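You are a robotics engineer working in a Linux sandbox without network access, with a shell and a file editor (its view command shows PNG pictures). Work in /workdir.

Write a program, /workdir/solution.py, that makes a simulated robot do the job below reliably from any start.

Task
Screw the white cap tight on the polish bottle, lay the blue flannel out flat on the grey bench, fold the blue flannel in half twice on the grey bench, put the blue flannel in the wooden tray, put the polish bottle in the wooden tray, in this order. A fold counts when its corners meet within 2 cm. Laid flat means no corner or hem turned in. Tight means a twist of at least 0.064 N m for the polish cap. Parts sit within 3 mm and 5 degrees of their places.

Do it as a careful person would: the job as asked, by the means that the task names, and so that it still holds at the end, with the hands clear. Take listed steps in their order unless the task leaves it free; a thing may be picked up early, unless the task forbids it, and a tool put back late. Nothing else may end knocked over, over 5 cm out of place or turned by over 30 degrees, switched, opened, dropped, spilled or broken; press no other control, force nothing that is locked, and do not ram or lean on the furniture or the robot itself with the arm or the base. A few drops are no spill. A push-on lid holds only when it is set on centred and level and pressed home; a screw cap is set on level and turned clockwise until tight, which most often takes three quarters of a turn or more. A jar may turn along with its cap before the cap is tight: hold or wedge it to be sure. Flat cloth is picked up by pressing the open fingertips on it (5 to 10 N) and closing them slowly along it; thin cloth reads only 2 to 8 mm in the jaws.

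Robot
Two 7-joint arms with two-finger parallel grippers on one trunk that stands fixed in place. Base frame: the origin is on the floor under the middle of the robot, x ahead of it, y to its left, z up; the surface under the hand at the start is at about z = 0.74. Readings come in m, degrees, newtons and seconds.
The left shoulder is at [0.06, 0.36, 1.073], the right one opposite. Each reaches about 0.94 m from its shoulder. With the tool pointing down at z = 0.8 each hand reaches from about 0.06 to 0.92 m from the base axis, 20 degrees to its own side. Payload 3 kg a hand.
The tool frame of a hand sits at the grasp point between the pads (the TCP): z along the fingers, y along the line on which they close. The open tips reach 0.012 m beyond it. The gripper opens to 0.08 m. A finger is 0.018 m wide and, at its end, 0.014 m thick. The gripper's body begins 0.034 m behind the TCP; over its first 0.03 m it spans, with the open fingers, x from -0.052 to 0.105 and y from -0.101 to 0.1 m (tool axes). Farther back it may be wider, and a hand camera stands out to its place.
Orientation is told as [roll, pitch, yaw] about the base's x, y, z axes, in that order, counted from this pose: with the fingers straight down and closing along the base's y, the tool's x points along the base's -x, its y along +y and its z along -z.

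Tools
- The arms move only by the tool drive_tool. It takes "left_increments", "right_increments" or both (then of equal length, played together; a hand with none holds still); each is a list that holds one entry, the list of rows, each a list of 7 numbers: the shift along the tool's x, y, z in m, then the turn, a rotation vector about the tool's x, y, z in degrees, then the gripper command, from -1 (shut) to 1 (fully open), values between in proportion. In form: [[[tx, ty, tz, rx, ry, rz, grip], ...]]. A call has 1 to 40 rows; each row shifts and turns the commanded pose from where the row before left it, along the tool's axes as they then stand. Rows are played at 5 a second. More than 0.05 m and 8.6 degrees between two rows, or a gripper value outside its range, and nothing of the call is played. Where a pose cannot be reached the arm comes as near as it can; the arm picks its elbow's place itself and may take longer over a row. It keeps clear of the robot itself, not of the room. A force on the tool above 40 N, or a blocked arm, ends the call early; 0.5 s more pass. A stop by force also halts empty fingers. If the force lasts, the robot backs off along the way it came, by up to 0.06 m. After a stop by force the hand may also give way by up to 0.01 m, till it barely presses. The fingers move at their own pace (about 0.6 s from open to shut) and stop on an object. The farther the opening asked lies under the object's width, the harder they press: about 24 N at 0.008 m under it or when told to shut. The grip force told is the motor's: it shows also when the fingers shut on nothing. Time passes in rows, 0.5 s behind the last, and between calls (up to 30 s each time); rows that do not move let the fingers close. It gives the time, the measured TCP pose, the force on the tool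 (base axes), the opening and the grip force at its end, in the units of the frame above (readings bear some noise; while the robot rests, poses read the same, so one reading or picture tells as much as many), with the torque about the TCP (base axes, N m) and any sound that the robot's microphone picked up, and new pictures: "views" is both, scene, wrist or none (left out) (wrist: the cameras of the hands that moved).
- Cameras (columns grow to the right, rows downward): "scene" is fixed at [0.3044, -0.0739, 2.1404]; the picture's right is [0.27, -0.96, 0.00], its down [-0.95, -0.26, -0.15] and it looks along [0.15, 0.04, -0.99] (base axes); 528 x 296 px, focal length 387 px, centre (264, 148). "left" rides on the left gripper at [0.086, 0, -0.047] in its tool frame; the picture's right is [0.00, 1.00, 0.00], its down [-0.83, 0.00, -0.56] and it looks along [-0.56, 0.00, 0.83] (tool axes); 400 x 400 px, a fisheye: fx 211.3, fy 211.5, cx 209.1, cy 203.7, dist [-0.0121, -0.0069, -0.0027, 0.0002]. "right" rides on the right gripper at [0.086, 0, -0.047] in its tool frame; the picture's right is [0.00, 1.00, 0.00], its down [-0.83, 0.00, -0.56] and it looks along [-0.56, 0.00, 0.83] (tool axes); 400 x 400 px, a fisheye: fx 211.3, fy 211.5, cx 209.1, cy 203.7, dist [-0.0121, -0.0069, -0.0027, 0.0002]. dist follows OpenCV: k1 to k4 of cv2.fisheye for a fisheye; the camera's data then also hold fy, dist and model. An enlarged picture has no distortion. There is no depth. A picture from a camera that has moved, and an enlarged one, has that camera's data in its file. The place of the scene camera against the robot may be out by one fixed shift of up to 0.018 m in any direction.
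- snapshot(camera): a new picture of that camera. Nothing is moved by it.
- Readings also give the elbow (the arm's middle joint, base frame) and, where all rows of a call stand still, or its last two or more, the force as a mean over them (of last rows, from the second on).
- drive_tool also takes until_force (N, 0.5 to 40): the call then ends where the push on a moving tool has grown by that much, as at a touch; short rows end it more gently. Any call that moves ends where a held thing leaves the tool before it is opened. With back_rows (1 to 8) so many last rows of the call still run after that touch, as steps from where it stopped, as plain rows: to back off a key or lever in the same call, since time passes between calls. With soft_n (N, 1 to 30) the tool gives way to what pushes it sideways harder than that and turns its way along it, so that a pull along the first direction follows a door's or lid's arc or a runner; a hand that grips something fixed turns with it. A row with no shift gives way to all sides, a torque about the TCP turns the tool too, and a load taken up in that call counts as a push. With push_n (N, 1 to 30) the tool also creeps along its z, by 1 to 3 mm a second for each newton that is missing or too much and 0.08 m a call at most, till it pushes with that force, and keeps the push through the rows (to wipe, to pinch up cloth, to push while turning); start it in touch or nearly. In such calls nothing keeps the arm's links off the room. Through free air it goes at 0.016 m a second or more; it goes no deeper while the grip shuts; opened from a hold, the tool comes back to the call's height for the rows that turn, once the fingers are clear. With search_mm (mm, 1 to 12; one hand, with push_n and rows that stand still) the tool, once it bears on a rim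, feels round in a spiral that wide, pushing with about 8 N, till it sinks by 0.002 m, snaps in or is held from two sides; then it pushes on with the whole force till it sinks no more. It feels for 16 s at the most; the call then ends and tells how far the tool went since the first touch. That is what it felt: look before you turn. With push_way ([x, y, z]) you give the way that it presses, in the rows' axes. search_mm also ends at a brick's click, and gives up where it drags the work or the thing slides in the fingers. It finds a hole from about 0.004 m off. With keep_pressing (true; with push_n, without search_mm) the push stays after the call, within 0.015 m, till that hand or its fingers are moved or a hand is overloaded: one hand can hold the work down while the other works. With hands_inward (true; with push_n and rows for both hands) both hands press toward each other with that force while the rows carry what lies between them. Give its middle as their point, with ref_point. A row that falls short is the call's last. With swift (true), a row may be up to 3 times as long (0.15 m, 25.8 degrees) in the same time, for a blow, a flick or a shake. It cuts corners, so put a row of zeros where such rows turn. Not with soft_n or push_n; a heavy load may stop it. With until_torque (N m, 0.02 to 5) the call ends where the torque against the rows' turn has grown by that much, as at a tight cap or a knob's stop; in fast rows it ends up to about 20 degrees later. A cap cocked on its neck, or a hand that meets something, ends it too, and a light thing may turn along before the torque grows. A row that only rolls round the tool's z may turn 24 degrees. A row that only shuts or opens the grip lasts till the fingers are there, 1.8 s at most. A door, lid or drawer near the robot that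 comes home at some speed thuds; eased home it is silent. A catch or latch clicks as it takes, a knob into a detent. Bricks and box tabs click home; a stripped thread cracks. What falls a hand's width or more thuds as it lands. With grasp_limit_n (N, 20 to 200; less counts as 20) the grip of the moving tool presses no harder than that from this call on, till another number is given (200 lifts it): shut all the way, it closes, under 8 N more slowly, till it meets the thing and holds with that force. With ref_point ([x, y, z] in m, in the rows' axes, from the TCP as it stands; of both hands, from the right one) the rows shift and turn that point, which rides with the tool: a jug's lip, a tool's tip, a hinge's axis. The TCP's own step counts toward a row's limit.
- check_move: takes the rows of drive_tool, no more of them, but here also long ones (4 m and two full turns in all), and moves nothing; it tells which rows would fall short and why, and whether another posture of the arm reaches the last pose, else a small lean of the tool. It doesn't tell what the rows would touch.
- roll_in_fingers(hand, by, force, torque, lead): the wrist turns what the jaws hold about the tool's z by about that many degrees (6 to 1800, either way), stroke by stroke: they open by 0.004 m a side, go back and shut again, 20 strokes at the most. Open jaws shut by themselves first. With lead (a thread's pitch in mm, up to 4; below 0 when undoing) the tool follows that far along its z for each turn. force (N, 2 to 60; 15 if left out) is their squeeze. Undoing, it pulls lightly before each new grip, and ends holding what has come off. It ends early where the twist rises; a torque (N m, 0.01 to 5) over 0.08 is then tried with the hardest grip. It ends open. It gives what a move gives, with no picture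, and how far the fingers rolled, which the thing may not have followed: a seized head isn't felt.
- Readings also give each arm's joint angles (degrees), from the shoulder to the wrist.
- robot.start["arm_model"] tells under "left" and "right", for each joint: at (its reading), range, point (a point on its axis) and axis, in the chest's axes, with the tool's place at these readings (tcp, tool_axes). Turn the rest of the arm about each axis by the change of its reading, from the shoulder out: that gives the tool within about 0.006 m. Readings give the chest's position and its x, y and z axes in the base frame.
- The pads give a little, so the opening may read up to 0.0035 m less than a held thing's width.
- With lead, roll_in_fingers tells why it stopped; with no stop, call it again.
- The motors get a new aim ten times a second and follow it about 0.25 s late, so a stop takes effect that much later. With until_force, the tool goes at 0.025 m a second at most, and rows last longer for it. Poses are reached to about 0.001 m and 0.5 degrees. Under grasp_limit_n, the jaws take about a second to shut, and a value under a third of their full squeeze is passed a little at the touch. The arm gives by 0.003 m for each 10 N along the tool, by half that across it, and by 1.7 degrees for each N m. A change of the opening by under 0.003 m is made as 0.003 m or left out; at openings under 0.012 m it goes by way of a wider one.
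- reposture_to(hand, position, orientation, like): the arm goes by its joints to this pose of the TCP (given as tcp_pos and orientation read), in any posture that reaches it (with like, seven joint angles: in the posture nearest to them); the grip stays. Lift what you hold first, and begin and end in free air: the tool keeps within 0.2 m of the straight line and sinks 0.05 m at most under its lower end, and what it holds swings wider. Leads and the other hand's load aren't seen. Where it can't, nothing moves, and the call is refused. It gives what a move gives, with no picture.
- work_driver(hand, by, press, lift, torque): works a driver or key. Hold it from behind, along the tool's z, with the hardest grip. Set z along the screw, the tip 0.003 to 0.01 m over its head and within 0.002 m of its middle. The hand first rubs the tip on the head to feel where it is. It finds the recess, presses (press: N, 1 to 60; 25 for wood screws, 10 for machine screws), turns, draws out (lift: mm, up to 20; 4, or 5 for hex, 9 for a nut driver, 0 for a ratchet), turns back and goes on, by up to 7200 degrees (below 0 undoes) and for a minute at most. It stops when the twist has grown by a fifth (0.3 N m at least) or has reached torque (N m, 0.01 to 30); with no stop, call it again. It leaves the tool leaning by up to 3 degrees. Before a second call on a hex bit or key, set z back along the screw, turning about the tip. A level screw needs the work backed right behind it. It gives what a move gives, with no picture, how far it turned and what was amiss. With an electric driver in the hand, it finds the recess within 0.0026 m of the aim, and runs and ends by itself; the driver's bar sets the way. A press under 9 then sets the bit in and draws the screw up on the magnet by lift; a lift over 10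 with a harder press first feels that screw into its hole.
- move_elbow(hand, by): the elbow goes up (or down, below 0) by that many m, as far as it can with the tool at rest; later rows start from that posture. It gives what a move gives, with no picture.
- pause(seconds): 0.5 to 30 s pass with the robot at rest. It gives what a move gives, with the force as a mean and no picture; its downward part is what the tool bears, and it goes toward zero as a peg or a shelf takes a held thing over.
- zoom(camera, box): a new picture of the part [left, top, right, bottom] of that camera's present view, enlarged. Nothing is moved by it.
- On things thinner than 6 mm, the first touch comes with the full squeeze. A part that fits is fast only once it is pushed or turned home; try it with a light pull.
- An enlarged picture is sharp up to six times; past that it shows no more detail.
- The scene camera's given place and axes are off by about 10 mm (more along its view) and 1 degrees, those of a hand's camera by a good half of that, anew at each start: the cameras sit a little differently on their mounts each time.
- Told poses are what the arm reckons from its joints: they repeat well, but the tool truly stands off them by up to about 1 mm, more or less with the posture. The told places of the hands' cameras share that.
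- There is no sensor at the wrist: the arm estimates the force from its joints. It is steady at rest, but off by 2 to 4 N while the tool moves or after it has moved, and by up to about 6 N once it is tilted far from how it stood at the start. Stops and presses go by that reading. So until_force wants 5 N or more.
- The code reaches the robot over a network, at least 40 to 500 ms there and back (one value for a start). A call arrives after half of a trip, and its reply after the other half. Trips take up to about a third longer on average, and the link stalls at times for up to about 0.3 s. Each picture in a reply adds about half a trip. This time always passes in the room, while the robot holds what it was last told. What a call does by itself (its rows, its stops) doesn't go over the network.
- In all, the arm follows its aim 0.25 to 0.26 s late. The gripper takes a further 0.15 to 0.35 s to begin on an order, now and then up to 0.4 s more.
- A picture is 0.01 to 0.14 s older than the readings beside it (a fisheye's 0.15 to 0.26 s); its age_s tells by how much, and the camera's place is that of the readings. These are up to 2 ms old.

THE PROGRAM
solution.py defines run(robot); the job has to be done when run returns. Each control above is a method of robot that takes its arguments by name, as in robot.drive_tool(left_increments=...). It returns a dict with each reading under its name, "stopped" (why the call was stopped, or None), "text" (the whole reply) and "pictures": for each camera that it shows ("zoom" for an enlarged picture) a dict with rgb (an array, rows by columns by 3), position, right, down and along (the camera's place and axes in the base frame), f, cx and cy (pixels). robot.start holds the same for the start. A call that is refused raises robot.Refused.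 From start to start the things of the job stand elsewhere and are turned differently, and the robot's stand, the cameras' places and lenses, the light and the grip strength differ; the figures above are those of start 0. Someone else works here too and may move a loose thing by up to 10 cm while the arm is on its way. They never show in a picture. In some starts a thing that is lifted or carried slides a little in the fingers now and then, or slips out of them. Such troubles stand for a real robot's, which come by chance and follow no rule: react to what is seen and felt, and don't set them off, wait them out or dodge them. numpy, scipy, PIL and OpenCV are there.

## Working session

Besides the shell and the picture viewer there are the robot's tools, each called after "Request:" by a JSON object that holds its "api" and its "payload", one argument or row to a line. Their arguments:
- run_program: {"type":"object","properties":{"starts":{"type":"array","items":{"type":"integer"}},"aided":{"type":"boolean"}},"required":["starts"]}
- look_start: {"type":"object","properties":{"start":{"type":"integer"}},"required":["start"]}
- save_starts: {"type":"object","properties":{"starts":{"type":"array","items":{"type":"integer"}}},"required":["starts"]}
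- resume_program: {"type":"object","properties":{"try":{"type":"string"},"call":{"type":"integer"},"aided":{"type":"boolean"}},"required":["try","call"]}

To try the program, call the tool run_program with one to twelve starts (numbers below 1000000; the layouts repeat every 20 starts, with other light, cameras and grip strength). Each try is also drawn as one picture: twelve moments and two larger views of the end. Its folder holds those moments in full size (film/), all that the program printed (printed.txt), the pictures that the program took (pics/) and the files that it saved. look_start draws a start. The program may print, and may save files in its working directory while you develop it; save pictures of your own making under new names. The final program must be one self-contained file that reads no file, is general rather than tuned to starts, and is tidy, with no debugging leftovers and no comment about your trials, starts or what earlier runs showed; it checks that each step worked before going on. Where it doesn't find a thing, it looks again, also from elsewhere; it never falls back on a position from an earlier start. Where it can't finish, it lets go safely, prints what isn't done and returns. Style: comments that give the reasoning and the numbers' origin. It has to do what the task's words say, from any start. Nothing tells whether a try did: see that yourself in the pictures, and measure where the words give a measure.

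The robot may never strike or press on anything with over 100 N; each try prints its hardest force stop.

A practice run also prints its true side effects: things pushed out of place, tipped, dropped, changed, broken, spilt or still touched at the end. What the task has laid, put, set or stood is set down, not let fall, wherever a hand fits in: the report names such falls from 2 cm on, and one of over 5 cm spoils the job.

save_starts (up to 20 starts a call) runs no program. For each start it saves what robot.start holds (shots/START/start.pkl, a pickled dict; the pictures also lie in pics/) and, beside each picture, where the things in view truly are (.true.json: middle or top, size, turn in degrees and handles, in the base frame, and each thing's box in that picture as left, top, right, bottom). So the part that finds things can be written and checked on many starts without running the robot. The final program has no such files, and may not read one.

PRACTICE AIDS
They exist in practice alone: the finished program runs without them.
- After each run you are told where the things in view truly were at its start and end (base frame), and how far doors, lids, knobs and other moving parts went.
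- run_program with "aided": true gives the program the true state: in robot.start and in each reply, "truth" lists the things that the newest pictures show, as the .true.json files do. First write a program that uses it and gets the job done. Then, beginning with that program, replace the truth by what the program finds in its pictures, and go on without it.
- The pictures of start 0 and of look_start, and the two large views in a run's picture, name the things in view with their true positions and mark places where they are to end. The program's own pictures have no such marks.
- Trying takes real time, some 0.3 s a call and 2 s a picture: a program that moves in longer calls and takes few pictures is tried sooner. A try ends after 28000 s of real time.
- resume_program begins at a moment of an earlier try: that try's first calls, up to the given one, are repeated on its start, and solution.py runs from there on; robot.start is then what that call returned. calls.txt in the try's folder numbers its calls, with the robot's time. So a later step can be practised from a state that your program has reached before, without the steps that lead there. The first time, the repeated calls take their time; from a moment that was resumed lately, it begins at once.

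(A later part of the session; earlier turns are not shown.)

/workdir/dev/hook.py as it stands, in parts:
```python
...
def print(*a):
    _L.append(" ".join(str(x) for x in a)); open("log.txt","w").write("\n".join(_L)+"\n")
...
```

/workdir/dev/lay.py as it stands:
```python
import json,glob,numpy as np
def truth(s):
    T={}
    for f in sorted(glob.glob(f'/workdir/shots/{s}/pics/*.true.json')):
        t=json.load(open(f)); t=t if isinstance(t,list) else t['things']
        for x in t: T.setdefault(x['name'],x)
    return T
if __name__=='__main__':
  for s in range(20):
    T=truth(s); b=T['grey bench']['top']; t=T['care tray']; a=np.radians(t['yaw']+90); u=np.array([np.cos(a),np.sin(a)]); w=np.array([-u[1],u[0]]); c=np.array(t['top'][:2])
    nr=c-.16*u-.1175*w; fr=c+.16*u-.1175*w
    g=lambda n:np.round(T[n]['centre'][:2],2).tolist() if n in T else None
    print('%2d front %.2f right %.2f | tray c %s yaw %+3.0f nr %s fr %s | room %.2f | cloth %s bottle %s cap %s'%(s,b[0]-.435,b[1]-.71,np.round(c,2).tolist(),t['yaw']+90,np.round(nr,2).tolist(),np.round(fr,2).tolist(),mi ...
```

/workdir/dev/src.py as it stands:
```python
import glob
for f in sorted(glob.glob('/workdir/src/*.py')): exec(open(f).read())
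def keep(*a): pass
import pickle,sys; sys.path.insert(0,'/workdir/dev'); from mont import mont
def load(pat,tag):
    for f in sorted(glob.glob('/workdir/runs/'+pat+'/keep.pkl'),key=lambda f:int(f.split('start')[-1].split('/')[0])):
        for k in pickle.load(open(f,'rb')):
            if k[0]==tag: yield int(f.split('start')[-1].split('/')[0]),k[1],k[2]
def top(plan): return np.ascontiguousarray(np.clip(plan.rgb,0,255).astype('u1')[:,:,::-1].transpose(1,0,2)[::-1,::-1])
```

```bash
cd /workdir; cut -c1-200 runs/079*/log.txt | tail -8;cut -c1-200 runs/078*/log.txt | grep -v '^S'| tail -16; cd runs; python3 - <<'E'
import cv2,numpy as np,glob
f=sorted(glob.glob('078_start290/c0*'))+sorted(glob.glob('079_start290/c0*')); print(f)
f=[x for x in f if '078' in x][-9:]
a=[cv2.resize(cv2.imread(x),(450,450)) for x in [f[0],f[1],f[2],f[3],f[6],f[8]]]
cv2.imwrite('/workdir/dev/m.png',np.vstack([np.hstack(a[:3]),np.hstack(a[3:])]))
E
```

```text
S slid [[0.395, -0.397, 0.743], [0.387, -0.393, 0.751], [0.393, -0.393, 0.751], [0.399, -0.394, 0.741]] 0.26 0.761 sides [0.012, 0.006, 0.012, 0.005]
# sheet [0.161, 0.198, 0.001] [0.003, 0.001, 0.003, 0.001] [[0.398, -0.198], [0.388, -0.394], [0.55, -0.406], [0.557, -0.206]]
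11 by_side:1695 t294+4.1(5) r[0.48, -0.215, 0.82][-6, 0, -4] w36.2 F[0, 1, 0]  
12 press:757 t295+1.2(1) r[0.479, -0.216, 0.769][-6, 0, -4] w36.2 F[1, 0, 0]  
13 press:758 t298+2.6(5) r[0.479, -0.215, 0.756][-6, 0, -4] w36.2 F[0, 0, 0] stopped in row 9 (right hand): the force on the tool changed by as much as was asked; the commanded pose now l 
14 by_side:1699 t306+8.7(35) r[0.48, -0.215, 0.755][-6, 0, -3] w7.8 F[1, 1, 8]  
15 by_side:1700 t308+1.1(7) r[0.479, -0.216, 0.772][0, 0, -3] w1.4 F[0, 0, -2] stopped in row 4 (right hand): the held thing left the tool; the commanded pose is now the measured one 
FAILED stopped in row 4 (right hand): the held thing left the tool; the commanded pose is now the measured one
8 slide:1085 t287+1.3(5) r[0.474, -0.303, 0.878][0, 0, -3] w79.5 F[0, 0, -2]  
9 survey:675 t289+2.8(4) r[0.5, -0.303, 1.116][0, 0, -3] w79.5 F[2, 1, -2]  
# sheet [0.161, 0.198, 0.001] [0.003, 0.001, 0.003, 0.001] [[0.398, -0.199], [0.389, -0.395], [0.551, -0.406], [0.557, -0.206]]
11 by_side:1695 t294+4.1(6) r[0.479, -0.22, 0.82][-5, 0, -3] w43.5 F[0, 0, 0]  
12 press:757 t295+1.2(1) r[0.478, -0.221, 0.77][-5, 0, -3] w43.5 F[0, 1, 0]  
13 press:758 t297+2.7(6) r[0.478, -0.222, 0.755][-5, 0, -3] w43.5 F[1, 0, -1] stopped in row 10 (right hand): the force on the tool changed by as much as was asked; the commanded pose now  
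14 by_side:1699 t306+8.7(37) r[0.479, -0.223, 0.755][-5, 0, -3] w8.1 F[-1, -1, 8]  
15 by_side:1700 t308+1.5(7) r[0.478, -0.222, 0.772][0, 0, -3] w7.8 F[0, 0, -2]  
16 by_side:1702 t313+5.2(25) r[0.488, -0.037, 0.821][0, 0, -3] w7.8 F[-1, -1, -1]  
17 by_side:1704 t315+2.0(12) r[0.49, -0.007, 0.82][0, 0, -3] w7.8 F[0, 1, -2]  
18 by_side:1704 t317+2.0(10) r[0.491, 0.023, 0.82][0, 0, -3] w7.8 F[-1, -1, -1]  
19 by_side:1704 t319+1.8(10) r[0.491, 0.034, 0.805][0, 0, -3] w7.8 F[0, 0, -1]  
20 by_side:1705 t321+2.0(12) r[0.492, 0.043, 0.776][0, 0, -3] w7.8 F[1, 1, 0]  
21 by_side:1706 t324+3.1(15) r[0.491, 0.043, 0.83][0, 0, -3] w19.7 F[0, 0, -2]  
22 survey:675 t327+3.1(6) r[0.514, -0.041, 1.114][0, 0, -3] w19.7 F[-1, 0, -2]  
# sheet [0.164, 0.197, 0.001] [0.004, 0.002, 0.004, 0.002] [[0.413, 0.079], [0.399, -0.111], [0.564, -0.126], [0.575, 0.076]]
['078_start290/c002_right.jpg', '078_start290/c003_zoom.jpg', '078_start290/c009_right.jpg', '078_start290/c010_zoom.jpg', '078_start290/c011_right.jpg', '078_start290/c015_right.jpg', '078_start290/c016_right.jpg', '078_start290/c017_right.jpg', '078_start290/c018_right.jpg', '078_start290/c019_right.jpg', '078_start290/c020_right.jpg', '078_start290/c021_right.jpg', '078_start290/c022_right.jpg', '078_start290/c023_zoom.jpg', '079_start290/c002_right.jpg', '079_start290/c003_zoom.jpg', '079_start290/c009_right.jpg', '079_start290/c010_zoom.jpg', '079_start290/c011_right.jpg', '079_start290/c015_right.jpg']
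```

View /workdir/dev/m.png

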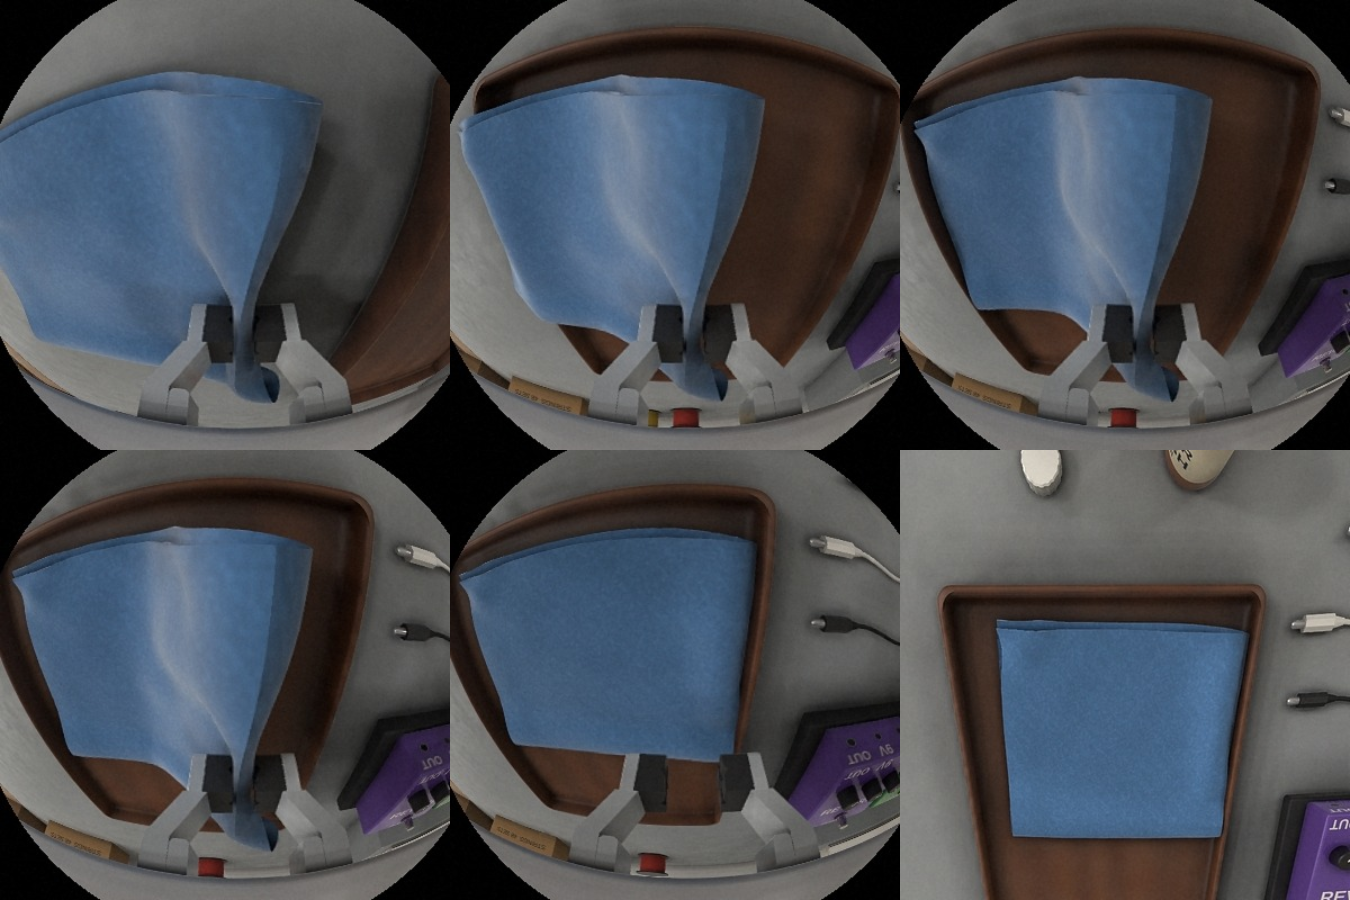

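```bash
cd /workdir; python3 - <<'E'
import pickle,glob
s=pickle.load(open(sorted(glob.glob('shots/*/start.pkl'))[0],'rb'))
for h in('left','right'):
    m=s['arm_model'][h]
    print(h, type(m), m if not isinstance(m,dict) else {k:v for k,v in m.items()})
E
python3 dev/lay.py; grep -n "joint 1, 2" runs/07*/log.txt | cut -c1-330; grep -n -B3 -A3 "^203\|^188" runs/076_start987/calls.txt | cut -c1-200 | head -30
```

```text
left <class 'dict'> {'at': [19.71, 18.29, 3.66, 99.49, -1.3, 62.28, 23.79], 'range': [[-164.0, 164.0], [-99.0, 99.0], [-164.0, 164.0], [6.0, 174.0], [-164.0, 164.0], [-33.0, 179.0], [-209.0, 119.0]], 'point': [[0.06, 0.36, 0.0], [0.06, 0.36, 0.0], [0.1534, 0.3265, 0.3], [0.2252, 0.2952, 0.2742], [0.572, 0.1443, 0.1684], [0.572, 0.1443, 0.1684], [0.6525, 0.1089, 0.0614]], 'axis': [[0.0, 0.0, -1.0], [0.3373, 0.9414, 0.0], [-0.2955, 0.1059, -0.9495], [0.3937, 0.919, -0.0201], [-0.8098, 0.357, 0.4656], [0.4034, 0.915, 0.0], [0.0004, -0.0002, 1.0]], 'slides': [False, False, False, False, False, False, False], 'tcp': [0.6525, 0.1089, -0.0386], 'tool_axes': [[-1.0, 0.0, 0.0004], [0.0, 1.0, 0.0002], [-0.0004, 0.0002, -1.0]]}
right <class 'dict'> {'at': [-1.3, -24.06, -0.86, 137.62, -0.42, 66.53, -1.96], 'range': [[-164.0, 164.0], [-99.0, 99.0], [-164.0, 164.0], [6.0, 174.0], [-164.0, 164.0], [-33.0, 179.0], [-209.0, 119.0]], 'point': [[0.06, -0.36, 0.0], [0.06, -0.36, 0.0], [-0.0688, -0.3571, 0.2885], [0.0065, -0.36, 0.3222], [0.3912, -0.3736, 0.2443], [0.3912, -0.3736, 0.2443], [0.479, -0.3766, 0.1372]], 'axis': [[0.0, 0.0, 1.0], [0.0227, 0.9997, 0.0], [-0.4076, 0.0092, 0.9131], [0.0364, 0.9993, 0.0061], [0.9161, -0.0309, -0.3997], [0.0334, 0.9994, -0.0007], [-0.0017, -0.0006, -1.0]], 'slides': [False, False, False, False, False, False, False], 'tcp': [0.4788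, -0.3766, 0.0372], 'tool_axes': [[-1.0, -0.0008, 0.0017], [-0.0008, 1.0, -0.0006], [-0.0017, -0.0006, -1.0]]}
 0 front 0.31 right -0.59 | tray c [0.64, -0.01] yaw -12 nr [0.46, -0.1] fr [0.77, -0.16] | room 0.43 | cloth [0.52, -0.34] bottle [0.39, -0.17] cap [0.39, -0.02]
 1 front 0.31 right -0.59 | tray c [0.62, 0.02] yaw  +2 nr [0.46, -0.1] fr [0.78, -0.09] | room 0.49 | cloth [0.58, -0.37] bottle [0.41, 0.14] cap [0.32, -0.17]
 2 front 0.36 right -0.54 | tray c [0.75, 0.08] yaw  -1 nr [0.59, -0.03] fr [0.91, -0.04] | room 0.50 | cloth [0.63, -0.33] bottle [0.52, -0.02] cap [0.5, 0.06]
 3 front 0.41 right -0.49 | tray c [0.71, 0.1] yaw  +3 nr [0.56, -0.02] fr [0.88, -0.0] | room 0.47 | cloth [0.63, -0.26] bottle [0.44, 0.3] cap [0.46, -0.03]
 4 front 0.31 right -0.59 | tray c [0.62, -0.02] yaw  +3 nr [0.46, -0.14] fr [0.78, -0.13] | room 0.45 | cloth [0.53, -0.34] bottle [0.37, -0.09] cap [0.37, -0.02]
 5 front 0.26 right -0.44 | tray c [0.63, 0.15] yaw  +0 nr [0.47, 0.04] fr [0.79, 0.04] | room 0.48 | cloth [0.51, -0.22] bottle [0.4, 0.24] cap [0.41, 0.01]
 6 front 0.26 right -0.64 | tray c [0.51, -0.06] yaw  +6 nr [0.36, -0.2] fr [0.68, -0.16] | room 0.45 | cloth [0.45, -0.41] bottle [0.39, -0.25] cap [0.3, 0.14]
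 7 front 0.31 right -0.59 | tray c [0.72, 0.01] yaw +11 nr [0.58, -0.13] fr [0.9, -0.07] | room 0.46 | cloth [0.6, -0.4] bottle [0.48, -0.01] cap [0.36, 0.11]
 8 front 0.26 right -0.34 | tray c [0.62, 0.26] yaw  +2 nr [0.46, 0.14] fr [0.78, 0.15] | room 0.48 | cloth [0.47, -0.08] bottle [0.4, 0.23] cap [0.44, 0.05]
 9 front 0.36 right -0.54 | tray c [0.72, 0.03] yaw  -2 nr [0.56, -0.08] fr [0.88, -0.09] | room 0.45 | cloth [0.57, -0.32] bottle [0.49, 0.13] cap [0.48, 0.04]
10 front 0.26 right -0.64 | tray c [0.54, -0.04] yaw  -3 nr [0.38, -0.15] fr [0.7, -0.17] | room 0.48 | cloth [0.53, -0.47] bottle [0.32, 0.03] cap [0.32, -0.07]
11 front 0.41 right -0.49 | tray c [0.77, 0.11] yaw +11 nr [0.63, -0.04] fr [0.95, 0.02] | room 0.45 | cloth [0.63, -0.28] bottle [0.55, -0.06] cap [0.5, 0.18]
12 front 0.41 right -0.59 | tray c [0.75, 0.01] yaw  +5 nr [0.6, -0.12] fr [0.92, -0.09] | room 0.47 | cloth [0.68, -0.38] bottle [0.5, 0.05] cap [0.53, -0.1]
13 front 0.41 right -0.49 | tray c [0.72, 0.08] yaw  +5 nr [0.57, -0.05] fr [0.89, -0.02] | room 0.44 | cloth [0.61, -0.26] bottle [0.46, 0.25] cap [0.44, -0.03]
14 front 0.26 right -0.54 | tray c [0.56, 0.05] yaw  +8 nr [0.42, -0.09] fr [0.73, -0.04] | room 0.45 | cloth [0.54, -0.29] bottle [0.34, -0.01] cap [0.35, 0.17]
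15 front 0.26 right -0.44 | tray c [0.61, 0.14] yaw  -7 nr [0.44, 0.04] fr [0.75, -0.0] | room 0.44 | cloth [0.48, -0.21] bottle [0.3, -0.01] cap [0.37, 0.25]
16 front 0.41 right -0.69 | tray c [0.7, -0.09] yaw  -2 nr [0.54, -0.2] fr [0.86, -0.22] | room 0.48 | cloth [0.71, -0.46] bottle [0.49, 0.03] cap [0.46, -0.16]
17 front 0.26 right -0.64 | tray c [0.63, -0.03] yaw  -1 nr [0.47, -0.14] fr [0.79, -0.15] | room 0.50 | cloth [0.5, -0.39] bottle [0.34, 0.04] cap [0.37, -0.28]
18 front 0.36 right -0.54 | tray c [0.73, 0.03] yaw  -1 nr [0.57, -0.08] fr [0.89, -0.09] | room 0.46 | cloth [0.66, -0.28] bottle [0.49, 0.03] cap [0.47, 0.16]
19 front 0.36 right -0.59 | tray c [0.62, -0.02] yaw  -1 nr [0.46, -0.13] fr [0.78, -0.14] | room 0.45 | cloth [0.68, -0.34] bottle [0.44, -0.21] cap [0.43, 0.15]
runs/076_start982/log.txt:362:289 stroke:765 t761+3.2(18) l[0.408, -0.106, 0.755][0, 0, -135] w2.4 F[-1, 2, 6]  left hand out of reach, approached as far as the arm can: row 9 (row 9: joint 1, 2 at its end (1 is at the shoulder); short by 0.002 m and 0.0 degrees)
runs/076_start985/log.txt:234:188 draw_in:1239 t532+3.2(18) r[0.587, 0.066, 0.812][0, 0, 0] w1.8 F[-2, 0, 0]  right hand out of reach, approached as far as the arm can: row 11 (row 11: joint 1, 2 at its end (1 is at the shoulder); short by 0.011 m and 0.0 degrees)
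runs/076_start987/log.txt:246:203 draw_in:1239 t509+4.4(28) r[0.692, -0.002, 0.811][0, 0, 11] w2.0 F[-1, 0, 0]  right hand out of reach, approached as far as the arm can: row 19 (row 19: joint 1, 2 at its end (1 is at the shoulder); short by 0.005 m and 0.0 degrees)
runs/076_start987/log.txt:270:223 draw_in:1239 t568+5.7(32) r[0.672, 0.015, 0.808][0, 0, 10] w2.0 F[0, -1, 0]  right hand out of reach, approached as far as the arm can: row 24 (row 24: joint 1, 2 at its end (1 is at the shoulder); short by 0.009 m and 0.0 degrees)
runs/076_start987/log.txt:294:243 draw_in:1239 t623+4.8(28) r[0.67, 0.016, 0.809][0, 0, 11] w4.0 F[0, -2, 0]  right hand out of reach, approached as far as the arm can: row 21 (row 21: joint 1, 2 at its end (1 is at the shoulder); short by 0.012 m and 0.0 degrees)
185-185 454.2 s drive_tool
186-186 458.7 s drive_tool
187-187 463.4 s drive_tool
188:188 468.3 s drive_tool
189-189 473.2 s drive_tool
190-190 473.4 s zoom
191-191 476.9 s drive_tool
--
200-200 495.3 s drive_tool
201-201 503.3 s drive_tool
202-202 504.7 s drive_tool
203:203 509.1 s drive_tool
204-204 512.3 s drive_tool
205-205 514.3 s drive_tool
206-206 517.9 s drive_tool
```

```bash
cd /workdir; cat dev/mock.py | head -150; ls dev
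```

```text
# kinematic stand-in for smoke tests: python3 dev/mock.py START
import sys,os,pickle,numpy as np,cv2
sys.path.insert(0,'/workdir/dev'); from lay import truth
from scipy.spatial.transform import Rotation as Rot
START=int(sys.argv[1]); d=f'/tmp/mock/start{START}'; os.makedirs(d,exist_ok=True); os.chdir(d)
S={}; exec(compile(open('/workdir/solution.py').read(),'solution.py','exec'),S)
T=truth(START%20); st=pickle.load(open(f'/workdir/shots/{START%20}/start.pkl','rb'))
W=dict(cloth=np.array(T['blue flannel']['own_corners'])[[3,0,2],:2],bottle=np.array(T['polish bottle']['centre'][:2]),cap=np.array([*T['polish cap']['centre'][:2],.757]) if 'polish cap' in T else np.array([.44,.05,.757]),capped=False,turned=0)
tray=S['Tray'](T['care tray']['top'][:2],T['care tray']['yaw']+90); front=T['grey bench']['top'][0]-.435
def rect(c,yaw,l,w): u=S['heading'](yaw); v=S['leftward'](u); return np.array([c-u*l/2+v*w/2,c-u*l/2-v*w/2,c+u*l/2-v*w/2,c+u*l/2+v*w/2])
def render(p,n):
    px=np.stack(np.meshgrid(np.arange(n),np.arange(n)),-1); q=(px-[p['cx'],p['cy']])/p['f']
    if p.get('model'): r=np.linalg.norm(q,axis=-1,keepdims=True)+1e-9; v=np.dstack([q/r*np.sin(r),np.cos(r)])
    else: v=np.dstack([q,np.ones((n,n))])
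    v=v@np.array([p['right'],p['down'],p['along']]); at=lambda z:p['position'][:2]+v[...,:2]*((z-p['position'][2])/np.minimum(v[...,2:],-1e-3))
    im=np.full((n,n,3),120,'u1'); im[at(.74)[...,0]<front]=(50,40,35); im[tray.outside(at(.765))<0]=(85,55,42)
    xy=at(.742); C=W['cloth']; sd=np.array([(xy-a)@S['leftward'](b-a) for a,b in zip(C,np.roll(C,-1,0))]); im[((sd>0).all(0)|(sd<0).all(0))&(xy[...,0]>front)]=(50,85,130)
    im[np.linalg.norm(at(W['cap'][2])-W['cap'][:2],axis=-1)<.0125]=215
    for z in np.arange(.74,.826,.004): im[np.linalg.norm(at(z)-W['bottle'],axis=-1)<.021]=(95,45,12)
    im[np.linalg.norm(at(.845)-W['bottle'],axis=-1)<.011]=(95,45,12)
    im[np.linalg.norm(at(.848 if W['capped'] else .8455)-W['bottle'],axis=-1)<(.0125 if W['capped'] else .0082)]=215
    return im
class Robot:
    class Refused(Exception): pass
    def __init__(s):
        s.t=0; s.p={h:np.array(st[h+'_tcp_pos']) for h in S['HANDS']}; s.R={h:np.diag([-1.,1,-1]) for h in s.p}; s.w={h:.08 for h in s.p}; s.yaw={h:0. for h in s.p}; s.held={h:None for h in s.p}
        s.start=dict(st,**s.reply([])); s.start['pictures']=st['pictures']
    def cam(s,h):
        R=s.R[h]; return dict(position=s.p[h]+R@[.086,0,-.047],right=R@[0,1,0],down=R@[-.829,0,-.559],along=R@[-.559,0,.829],f=211.,fy=211.,cx=205.,cy=203.,dist=[0,0,0,0],model='fisheye')
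    def reply(s,views,stopped=None,text=''):
        r=dict(time_s=s.t,stopped=stopped,text=text,pictures={})
        for h in s.p:
            r[h+'_tcp_pos']=s.p[h].copy(); r[h+'_orientation']=Rot.from_matrix(s.R[h]@np.diag([-1.,1,-1])).as_euler('xyz',degrees=True); r[h+'_width']=max(s.w[h],{'cap':.024,'bottle':.041,None:.003}[s.held[h]])
            r[h+'_grasp_force']=0; r[h+'_contact_force']=[0,0,0]; r[h+'_ft_torque']=[0,0,0]
            j=S['SIDE'][h]*(s.yaw[h]-S['bearing'](S['outward'](h,s.p[h]))); r[h+'_joint angles']=[0]*6+[j]
            if not -209<j<119: print('JOINT7',h,round(j),sys._getframe(5).f_code.co_name)
            if h in views: c=s.cam(h); r['pictures'][h]=dict(c,rgb=render(c,400))
        C=W['cloth'] if len(W['cloth'])==4 else W['cloth'][[0,1,2,2]]
        r['truth']=[v for k,v in T.items() if k!='blue flannel']+[dict(T['blue flannel'],own_corners=np.c_[C,[.741]*4].tolist())]
        return r
    def drive_tool(s,views=None,**k):
        hs=[h for h in s.p if h+'_increments' in k]; stop=None
        for h in hs:
            rows=k[h+'_increments'][0]; assert 0<len(rows)<=40; s.t+=.2*len(rows)/len(hs)+.5
            for r in rows:
                r=np.array(r); assert np.linalg.norm(r[:3])<=.05 and abs(r[6])<=1+1e-9 and (np.linalg.norm(r[3:6])<=8.6 or (np.linalg.norm(np.r_[r[:3]*100,r[3:5]])<1e-3 and abs(r[5])<=24)),r
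                s.p[h]=s.p[h]+s.R[h]@r[:3]; s.R[h]=s.R[h]@Rot.from_rotvec(r[3:6],degrees=True).as_matrix(); s.yaw[h]-=r[5]; w0=s.w[h]; s.w[h]=(r[6]+1)*.04
                onb=np.linalg.norm(s.p[h][:2]-W['bottle'])<.008; floor=.752
                if s.w[h]<.02<w0 and not s.held[h]:
                    if onb and s.p[h][2]<.83: s.held[h]='bottle'
                    elif np.linalg.norm(s.p[h]-W['cap'])<.012: s.held[h]='cap'
                if s.held[h]=='cap' and s.w[h]>.026 and not W['capped']: W['cap'][2]=.757+.005*(tray.outside(W['cap'][:2])<0)
                if s.w[h]>{'cap':.026,'bottle':.043,None:0}[s.held[h]]: s.held[h]=None
                if s.held[h]=='bottle': W['bottle']=s.p[h][:2].copy(); floor=.819+.005*(tray.outside(W['bottle'])<0)
                if s.held[h]=='cap' and not W['capped']:
                    W['cap']=s.p[h]+[0,0,.002]
                    if onb and s.p[h][2]<.852: W['capped']=True
                if W['capped']: W['cap']=np.append(W['bottle'],.848)
                if onb and s.held[h]=='cap': floor=.8505 if W['turned']<200 else .8475; W['turned']+=r[5]
                elif onb and s.w[h]<.01 and not s.held[h]: floor=.861
                if s.p[h][2]<floor and (k.get('until_force') or k.get('push_n')):
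                    s.p[h][2]=floor
                    if k.get('until_force'): stop='the push grew'; break
        return s.reply(hs if views else [],stop)
    def check_move(s,**k): return dict(text='ok')
    def snapshot(s,camera): return s.reply([camera]) if camera!='scene' else dict(s.reply([]),pictures=st['pictures'])
    def pause(s,seconds): return s.reply([])
    def zoom(s,camera,box):
        c=s.cam(camera); q=(np.array([box[0]+box[2],box[1]+box[3]])/2-[c['cx'],c['cy']])/211; r=np.linalg.norm(q)+1e-9
        a=np.append(q/r*np.sin(r),np.cos(r))@np.array([c['right'],c['down'],c['along']]); rt=S['unit'](np.cross(c['down'],a))
        z=dict(position=c['position'],along=a,right=rt,down=np.cross(a,rt),cx=250.,cy=250.,f=250/np.tan((box[2]-box[0])/2/211)); return dict(s.reply([]),pictures={'zoom':dict(z,rgb=render(z,500))})
F=S['Flannel']; R=Robot()
def after(name,fn):
    old=getattr(F,name)
    def new(self,*a,**k): r=old(self,*a,**k); fn(self,*a); return r
    setattr(F,name,new)
after('bring_near',lambda f,c:W.update(cloth=W['cloth']+R.p['right'][:2]-c.tip))
after('hang_and_lay',lambda f,a,b:W.update(cloth=rect((R.p['left']+R.p['right'])[:2]/2-[.196,0],0,.389,.311)))
after('draw_on',lambda f,s,by:W.update(cloth=W['cloth']+[by,0]))
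after('fold_once',lambda f,*a:W.update(cloth=rect(f.middle,0,.196,.311)))
after('fold_again',lambda f,*a:W.update(cloth=rect(f.middle,0,.157,.196)))
after('slide',lambda f,s,m,t:W.update(cloth=rect(m,t+S['bearing'](s.ahead),s.length,s.width)))
after('draw_in',lambda f,*a:W.update(cloth=rect(tray.at(-.04,0),S['bearing'](tray.along),.196,.157)))
if os.environ.get('BOX'): W['cloth']=rect(np.array([0.51,-0.30]),0,.314,.196) if os.environ['BOX']=='1' else np.array([[.304,-.189],[.288,-.503],[.679,-.527],[.693,-.222]])
S['run'](R); print(START,'t=%.0f'%R.t)
if os.path.exists('log.txt'): print(*[l[:150] for l in open('log.txt').read().split('\n') if l.startswith(tuple(sys.argv[2:]) or ('FAILED','Not'))],sep='\n')
acc.py
ba.py
box.py
cal.py
cl.py
cor.py
end.py
exp.py
exp029.py
exp030.py
exp034.py
exp040.py
exp043.py
exp044.py
exp048.py
exp_cap.py
exp_fold_conv.py
exp_full.py
exp_mid1.py
flat9.py
fs.py
fs2.py
fs3.py
hook.py
keeps.py
lay.py
lib0.py
lib1.py
lib2.py
lk.py
looks.pkl
looks.py
looks_all.py
m.png
m2.png
mk.sh
mock.py
mont.py
names.py
ov.py
ov0.png
ov1.png
pair.py
pm.py
site0.py
src.py
src_031
src_033
src_034
src_040
src_053
src_060
src_061
st.py
t1.py
t10.py
t11.py
t12.py
t13.py
t14.py
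t15.py
t2.py
t20.py
t21.py
t22.py
t23.py
t24.py
t25.py
t26.py
t3.py
t4.py
t5.py
t6.py
t7.py
t8.py
t9.py
var.py
vis.py
wm.py
```

```bash
cd /workdir; cat dev/lk.py; python3 dev/lk.py 076_start986 5 300; cp dev/m.png dev/m2.png; python3 dev/lk.py 076_start991 5 300; grep -h "^take\|^apart\|^# trouble\|^S look" runs/076_start986/log.txt | sed 's/S look \[\[.*\]\]/look/' | cut -c1-130
```

```text
# montage of the 'look' plans before the flannel is flat: python3 dev/lk.py PATTERN [cols] [size]
exec(open('/workdir/dev/src.py').read())
ims=[];L=[];size=int(sys.argv[3]) if len(sys.argv)>3 else 300
for pat in sys.argv[1].split(','):
  done=set()
  for s,(rgb,origin,outline),T in load(pat,'look'):
    f=T.get('blue flannel')
    if s in done or outline is None: continue
    if f and f['lies_open']>0.975: done.add(s)
    im=np.ascontiguousarray(rgb[:,:,::-1]); c=(outline.max(0)+outline.min(0))/2; o=c-0.27
    im=cv2.warpAffine(im,np.c_[np.eye(2),(origin-o)*1000],(540,540)); im=np.clip(im*1.3,0,255).astype('u1')
    im=np.ascontiguousarray(im.transpose(1,0,2)[::-1,::-1]); px=lambda p:(int(540-(p[1]-o[1])*1000),int(540-(p[0]-o[0])*1000))
    if f:
        for i,p in enumerate(f['own_corners']): cv2.circle(im,px(p),9,(0,0,255),2); cv2.putText(im,str(i),tuple(np.add(px(p),(8,-8)).tolist()),0,0.7,(0,0,255),2)
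    for h in holds_on(outline,SHOULDER[LEFT][:2]): cv2.circle(im,px(h.tip),4,(0,255,0) if h.flaw<BLUNT else (0,255,255),-1)
    F=Flannel.__new__(Flannel); a,b=F.choose_pair(outline,[]); cv2.arrowedLine(im,px(a.tip),px(b.tip),(255,255,255),1,tipLength=0.04)
    ims.append(cv2.resize(im,(size,size),interpolation=cv2.INTER_AREA)); L.append('%d %.2f'%(s,f['lies_open'] if f else 0))
mont(ims,'/workdir/dev/m.png',int(sys.argv[2]) if len(sys.argv)>2 else 5,1,L)
# trouble the bottle is not where it was
look 0.27 0.811 sides [0.106, 0.148, 0.204, 0.11]
take right 0 [0.58, -0.474] [-0.577, 0.817] 0.48756447723498486
take left -90 [0.466, -0.272] [-0.106, -0.994] 3.0
# trouble the flannel is not in both hands
look 0.24 0.805 sides [0.093, 0.179, 0.058, 0.097]
take right 0 [0.476, -0.396] [-0.983, 0.182] 3.0
take left -90 [0.386, -0.195] [-0.029, -1.0] 0.408157776684532
apart 0.3161 {'left': 0.0026, 'right': 0.0026}
look 0.54 0.767 sides [0.034, 0.369, 0.174, 0.28]
take right 0 [0.419, -0.604] [0.834, 0.551] 0.44543979838460557
take left -90 [0.458, -0.239] [0.64, -0.769] 0.5542216329028044
apart 0.32689999999999997 {'left': 0.0032, 'right': 0.0026}
look 0.4 0.787 sides [0.037, 0.372, 0.215, 0.341]
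take right 90 [0.524, -0.244] [0.129, -0.992] 2.269530937012142
look 0.41 0.776 sides [0.12, 0.35, 0.165, 0.373]
take right 0 [0.387, -0.506] [0.856, 0.518] 0.5763795519939874
take right -90 [0.389, -0.507] [0.825, 0.565] 1.3093903031459033
take left 0 [0.479, -0.2] [0.116, -0.993] 1.9580583457314509
apart 0.3656 {'left': 0.0029, 'right': 0.0026}
look 0.46 0.774 sides [0.279, 0.353, 0.272, 0.352]
take right 90 [0.586, -0.226] [0.426, -0.905] 1.6310976204165493
take right 0 [0.605, -0.241] [-0.286, -0.958] 2.8282034686976956
look 0.4 0.786 sides [0.176, 0.28, 0.272, 0.356]
take right 0 [0.581, -0.595] [-0.775, 0.632] 0.6717574397440286
take right -90 [0.56, -0.603] [-0.566, 0.824] 0.7761001703593375
take left 0 [0.52, -0.229] [-0.307, -0.952] 2.9934158666054707
apart 0.3669 {'left': 0.0037, 'right': 0.0032}
look 0.45 0.778 sides [0.258, 0.327, 0.269, 0.32]
take right 90 [0.564, -0.236] [0.152, -0.988] 3.0
look 0.46 0.774 sides [0.25, 0.314, 0.269, 0.317]
take right 0 [0.329, -0.432] [0.941, 0.338] 0.3521786843189869
take left -90 [0.441, -0.215] [0.736, -0.677] 1.45553344541379
apart 0.2329 {'left': 0.0036, 'right': 0.0026}
look 0.72 0.773 sides [0.279, 0.334, 0.237, 0.309]
take right 0 [0.642, -0.236] [-0.365, -0.931] 0.8886180693531975
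# trouble a pose was out of reach
look 0.73 0.78 sides [0.274, 0.335, 0.237, 0.297]
take right 0 [0.648, -0.234] [-0.297, -0.955] 0.7346834380967793
look 0.69 0.774 sides [0.251, 0.332, 0.231, 0.291]
take right 0 [0.737, -0.336] [-0.797, -0.604] 0.6607093202544607
look 0.71 0.77 sides [0.258, 0.336, 0.233, 0.291]
take right 90 [0.565, -0.219] [-0.123, -0.992] 0.2767096124753972
look 0.67 0.771 sides [0.269, 0.33, 0.168, 0.287]
take right 0 [0.764, -0.386] [-0.992, 0.125] 3.0
take left -90 [0.474, -0.239] [0.988, -0.152] 1.8531231033244044
apart 0.2828 {'left': 0.0029, 'right': 0.0023}
look 0.76 0.775 sides [0.28, 0.332, 0.22, 0.313]
take right 0 [0.674, -0.26] [-0.943, -0.333] 3.0
take left -90 [0.46, -0.221] [0.247, -0.969] 3.0
apart 0.2072 {'left': 0.0021, 'right': 0.0024}
look 0.92 0.759 sides [0.303, 0.36, 0.282, 0.369]
```

View /workdir/dev/m2.png

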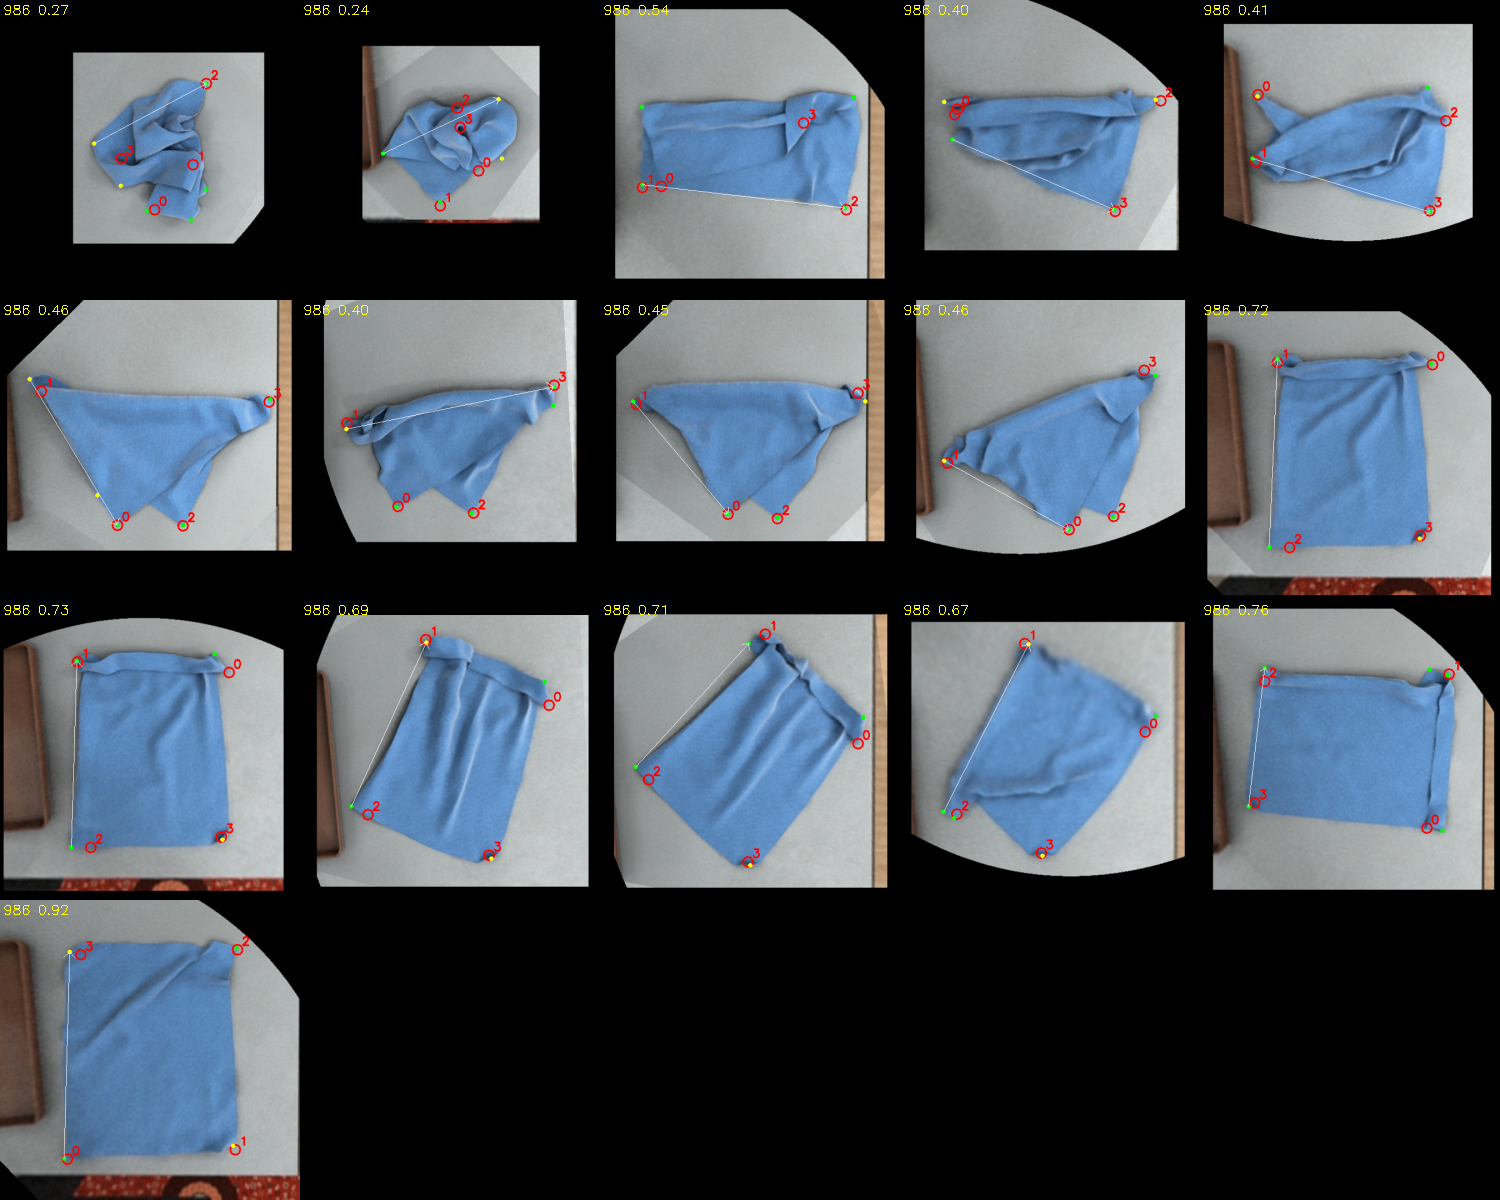

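View /workdir/dev/m.png

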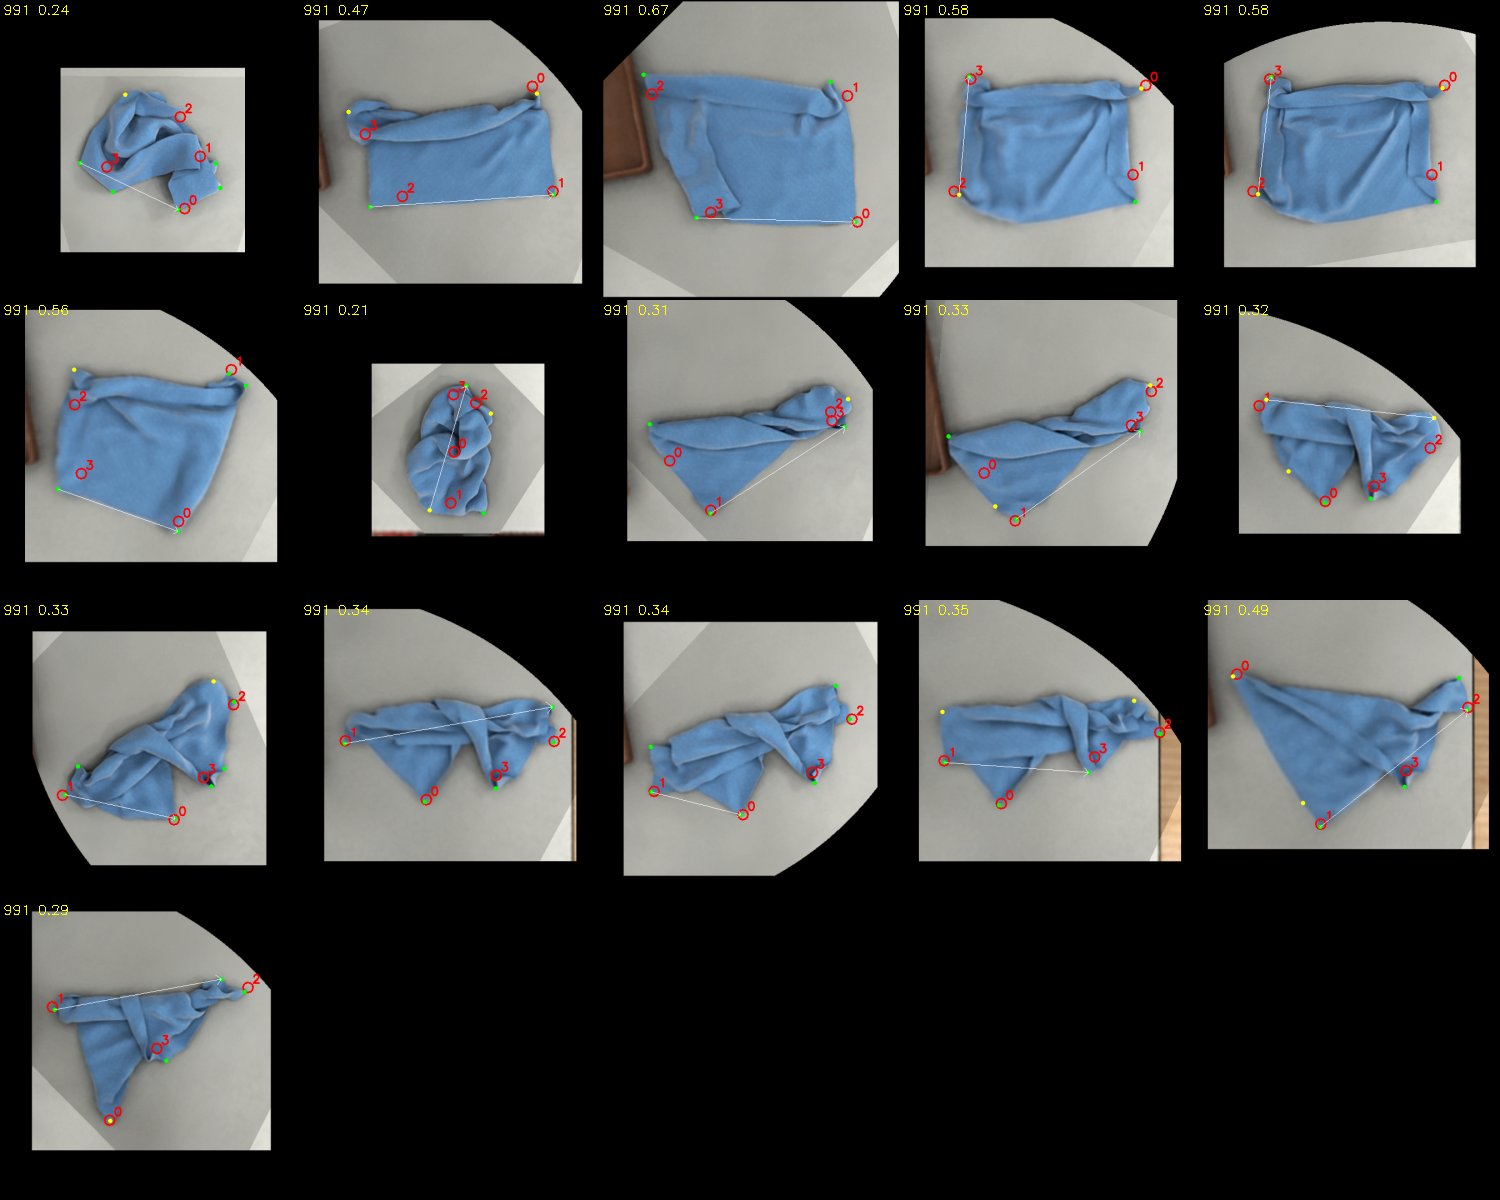

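```bash
cd /workdir; grep -h "^take\|^apart\|^# trouble\|^S look\|rub:\|draw_on:" runs/076_start991/log.txt | sed 's/S look \[\[.*\]\]/look/' | cut -c1-130; for d in runs/076* runs/060*; do echo $d $(grep -h "^apart\|^# trouble\|^S look\|^S flat" $d/log.txt | sed 's/S look \[\[.*\]\] \([0-9.]*\).*/\1/; s/apart \(.....\).*/(\1)/; s/S flat.*/FLAT/; s/# trouble.*/T/' | tr '\n' ' ' | sed 's/FLAT.*/FLAT/'); done
```

```text
# trouble the cap is not where it was
look 0.24 0.804 sides [0.098, 0.091, 0.166, 0.159]
take right 0 [0.537, -0.322] [1.0, -0.023] 3.0
take left -90 [0.602, -0.136] [0.321, -0.947] 3.0
apart 0.24639999999999995 {'left': 0.0028, 'right': 0.003}
look 0.47 0.786 sides [0.193, 0.271, 0.131, 0.313]
take right 0 [0.62, -0.433] [0.658, 0.753] 1.2657432358440965
take right -90 [0.629, -0.439] [0.516, 0.856] 1.7922341129339896
take left 0 [0.604, -0.121] [0.75, -0.661] 0.9210611320986102
take left -90 [0.589, -0.118] [0.8, -0.6] 1.79961898274514
take left 0 [0.611, -0.116] [0.66, -0.751] 0.9843110026930317
apart 0.2506 {'left': 0.0025, 'right': 0.0023}
look 0.67 0.764 sides [0.228, 0.352, 0.238, 0.265]
take right 0 [0.544, -0.397] [0.649, 0.761] 0.6778922693050562
take left -90 [0.54, -0.128] [0.926, -0.377] 0.7089713298985549
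apart 0.2899 {'left': 0.0023, 'right': 0.0025}
look 0.58 0.774 sides [0.163, 0.324, 0.204, 0.315]
take right 0 [0.801, -0.113] [-0.735, -0.678] 2.8686255797868965
# trouble a pose was out of reach
look 0.58 0.774 sides [0.163, 0.324, 0.204, 0.315]
take right 0 [0.582, -0.398] [0.598, 0.801] 0.8866918713022909
take left -90 [0.594, -0.078] [0.225, -0.974] 3.0
apart 0.2549 {'left': 0.0035, 'right': 0.0023}
look 0.56 0.775 sides [0.289, 0.289, 0.125, 0.195]
take right 0 [0.521, -0.288] [0.903, 0.429] 1.3956405227788906
take left -90 [0.585, -0.088] [0.604, -0.797] 3.0
# trouble the flannel is not in both hands
look 0.21 0.812 sides [0.092, 0.186, 0.053, 0.108]
take right 0 [0.669, -0.226] [-0.904, 0.427] 1.1840637602914952
take left -90 [0.462, -0.156] [0.721, -0.693] 3.0
take left 0 [0.483, -0.162] [0.746, -0.666] 3.0
apart 0.28890000000000005 {'left': 0.0023, 'right': 0.0037}
look 0.31 0.781 sides [0.116, 0.279, 0.035, 0.302]
take right 90 [0.606, -0.178] [0.997, -0.082] 0.8089391580809633
look 0.33 0.782 sides [0.103, 0.338, 0.077, 0.28]
take right 0 [0.711, -0.36] [0.649, 0.76] 3.0
take left -90 [0.54, -0.148] [0.988, -0.152] 1.1135580894880355
apart 0.2939 {'left': 0.0023, 'right': 0.0021}
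look 0.32 0.788 sides [0.209, 0.317, 0.126, 0.097]
take right 90 [0.801, -0.165] [-0.914, -0.407] 1.801690775575831
look 0.33 0.787 sides [0.206, 0.348, 0.144, 0.098]
take right 0 [0.781, -0.358] [-0.892, 0.452] 1.6860449196204184
take left -90 [0.637, -0.111] [-0.928, -0.372] 3.0
apart 0.31520000000000004 {'left': 0.0046, 'right': 0.0023}
look 0.34 0.787 sides [0.18, 0.376, 0.125, 0.136]
take right 90 [0.684, -0.087] [0.731, -0.682] 1.1272930551894418
look 0.34 0.786 sides [0.166, 0.379, 0.124, 0.15]
take right 0 [0.762, -0.372] [-0.994, 0.11] 3.0
take left -90 [0.655, -0.068] [-0.636, -0.772] 2.930873321557391
take left 0 [0.644, -0.093] [-0.642, -0.767] 3.0
apart 0.3124 {'left': 0.0016, 'right': 0.0025}
look 0.35 0.778 sides [0.129, 0.391, 0.127, 0.189]
take right 0 [0.69, -0.497] [0.479, 0.878] 1.5537650769845084
take left -90 [0.563, -0.216] [0.997, -0.073] 0.3995729790922664
apart 0.3659 {'left': 0.0016, 'right': 0.0018}
look 0.49 0.776 sides [0.309, 0.338, 0.162, 0.352]
take right 0 [0.663, -0.485] [0.674, 0.739] 0.746302332102328
take left -90 [0.458, -0.251] [1.0, -0.004] 0.6608583422415916
apart 0.3069 {'left': 0.0023, 'right': 0.0023}
look 0.29 0.779 sides [0.229, 0.354, 0.2, 0.158]
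take right 90 [0.703, -0.097] [0.107, -0.994] 2.5280723878598623
runs/076_start980 T 0.3 (0.260) 1.0 1.0 FLAT
runs/076_start981 0.26 0.39 (0.259) 0.99 FLAT
runs/076_start982 T 0.3 0.42 (0.256) 0.98 1.0 FLAT
runs/076_start983 T 0.29 (0.259) 0.98 0.99 1.0 FLAT
runs/076_start984 0.27 (0.258) 1.0 1.0 FLAT
runs/076_start985 T T 0.26 (0.249) 0.98 0.99 FLAT
runs/076_start986 T 0.27 T 0.24 (0.316) 0.54 (0.326) 0.4 0.41 (0.365) 0.46 0.4 (0.366) 0.45 0.46 (0.232) 0.72 T 0.73 0.69 0.71 0.67 (0.282) 0.76 (0.207) 0.92
runs/076_start987 0.28 0.54 (0.256) 0.97 0.97 FLAT
runs/076_start988 0.31 (0.261) 1.0 FLAT
runs/076_start989 T 0.3 (0.262) 0.99 0.99 FLAT
runs/076_start990 0.29 0.45 (0.246) 0.99 FLAT
runs/076_start991 T 0.24 (0.246) 0.47 (0.250) 0.67 (0.289) 0.58 T 0.58 (0.254) 0.56 T 0.21 (0.288) 0.31 0.33 (0.293) 0.32 0.33 (0.315) 0.34 0.34 (0.312) 0.35 (0.365) 0.49 (0.306) 0.29
runs/060_start960 0.3 (0.267) 0.99 1.0 FLAT
runs/060_start961 0.26 0.37 (0.259) 0.98 FLAT
runs/060_start962 T 0.3 0.39 (0.252) 0.99 FLAT
runs/060_start963 0.29 (0.265) 0.99 0.99 T 0.93 0.97 0.99 FLAT
runs/060_start965 T T T T T T
runs/060_start966 T T T T T T T
runs/060_start968 T T T T T T T
runs/060_start969 0.3 (0.267) 0.99 0.99 FLAT
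runs/060_start971 0.24 (0.251) 0.54 (0.330) 0.72 T 0.29 (0.367) 0.58 0.57 0.59 0.61
runs/060_start972 T T T T T T T
runs/060_start973 0.26 (0.214) 0.69 (0.271) 0.55 0.58 0.6 (0.267) 0.95 0.98 FLAT
runs/060_start976 T T T T T T T T
```

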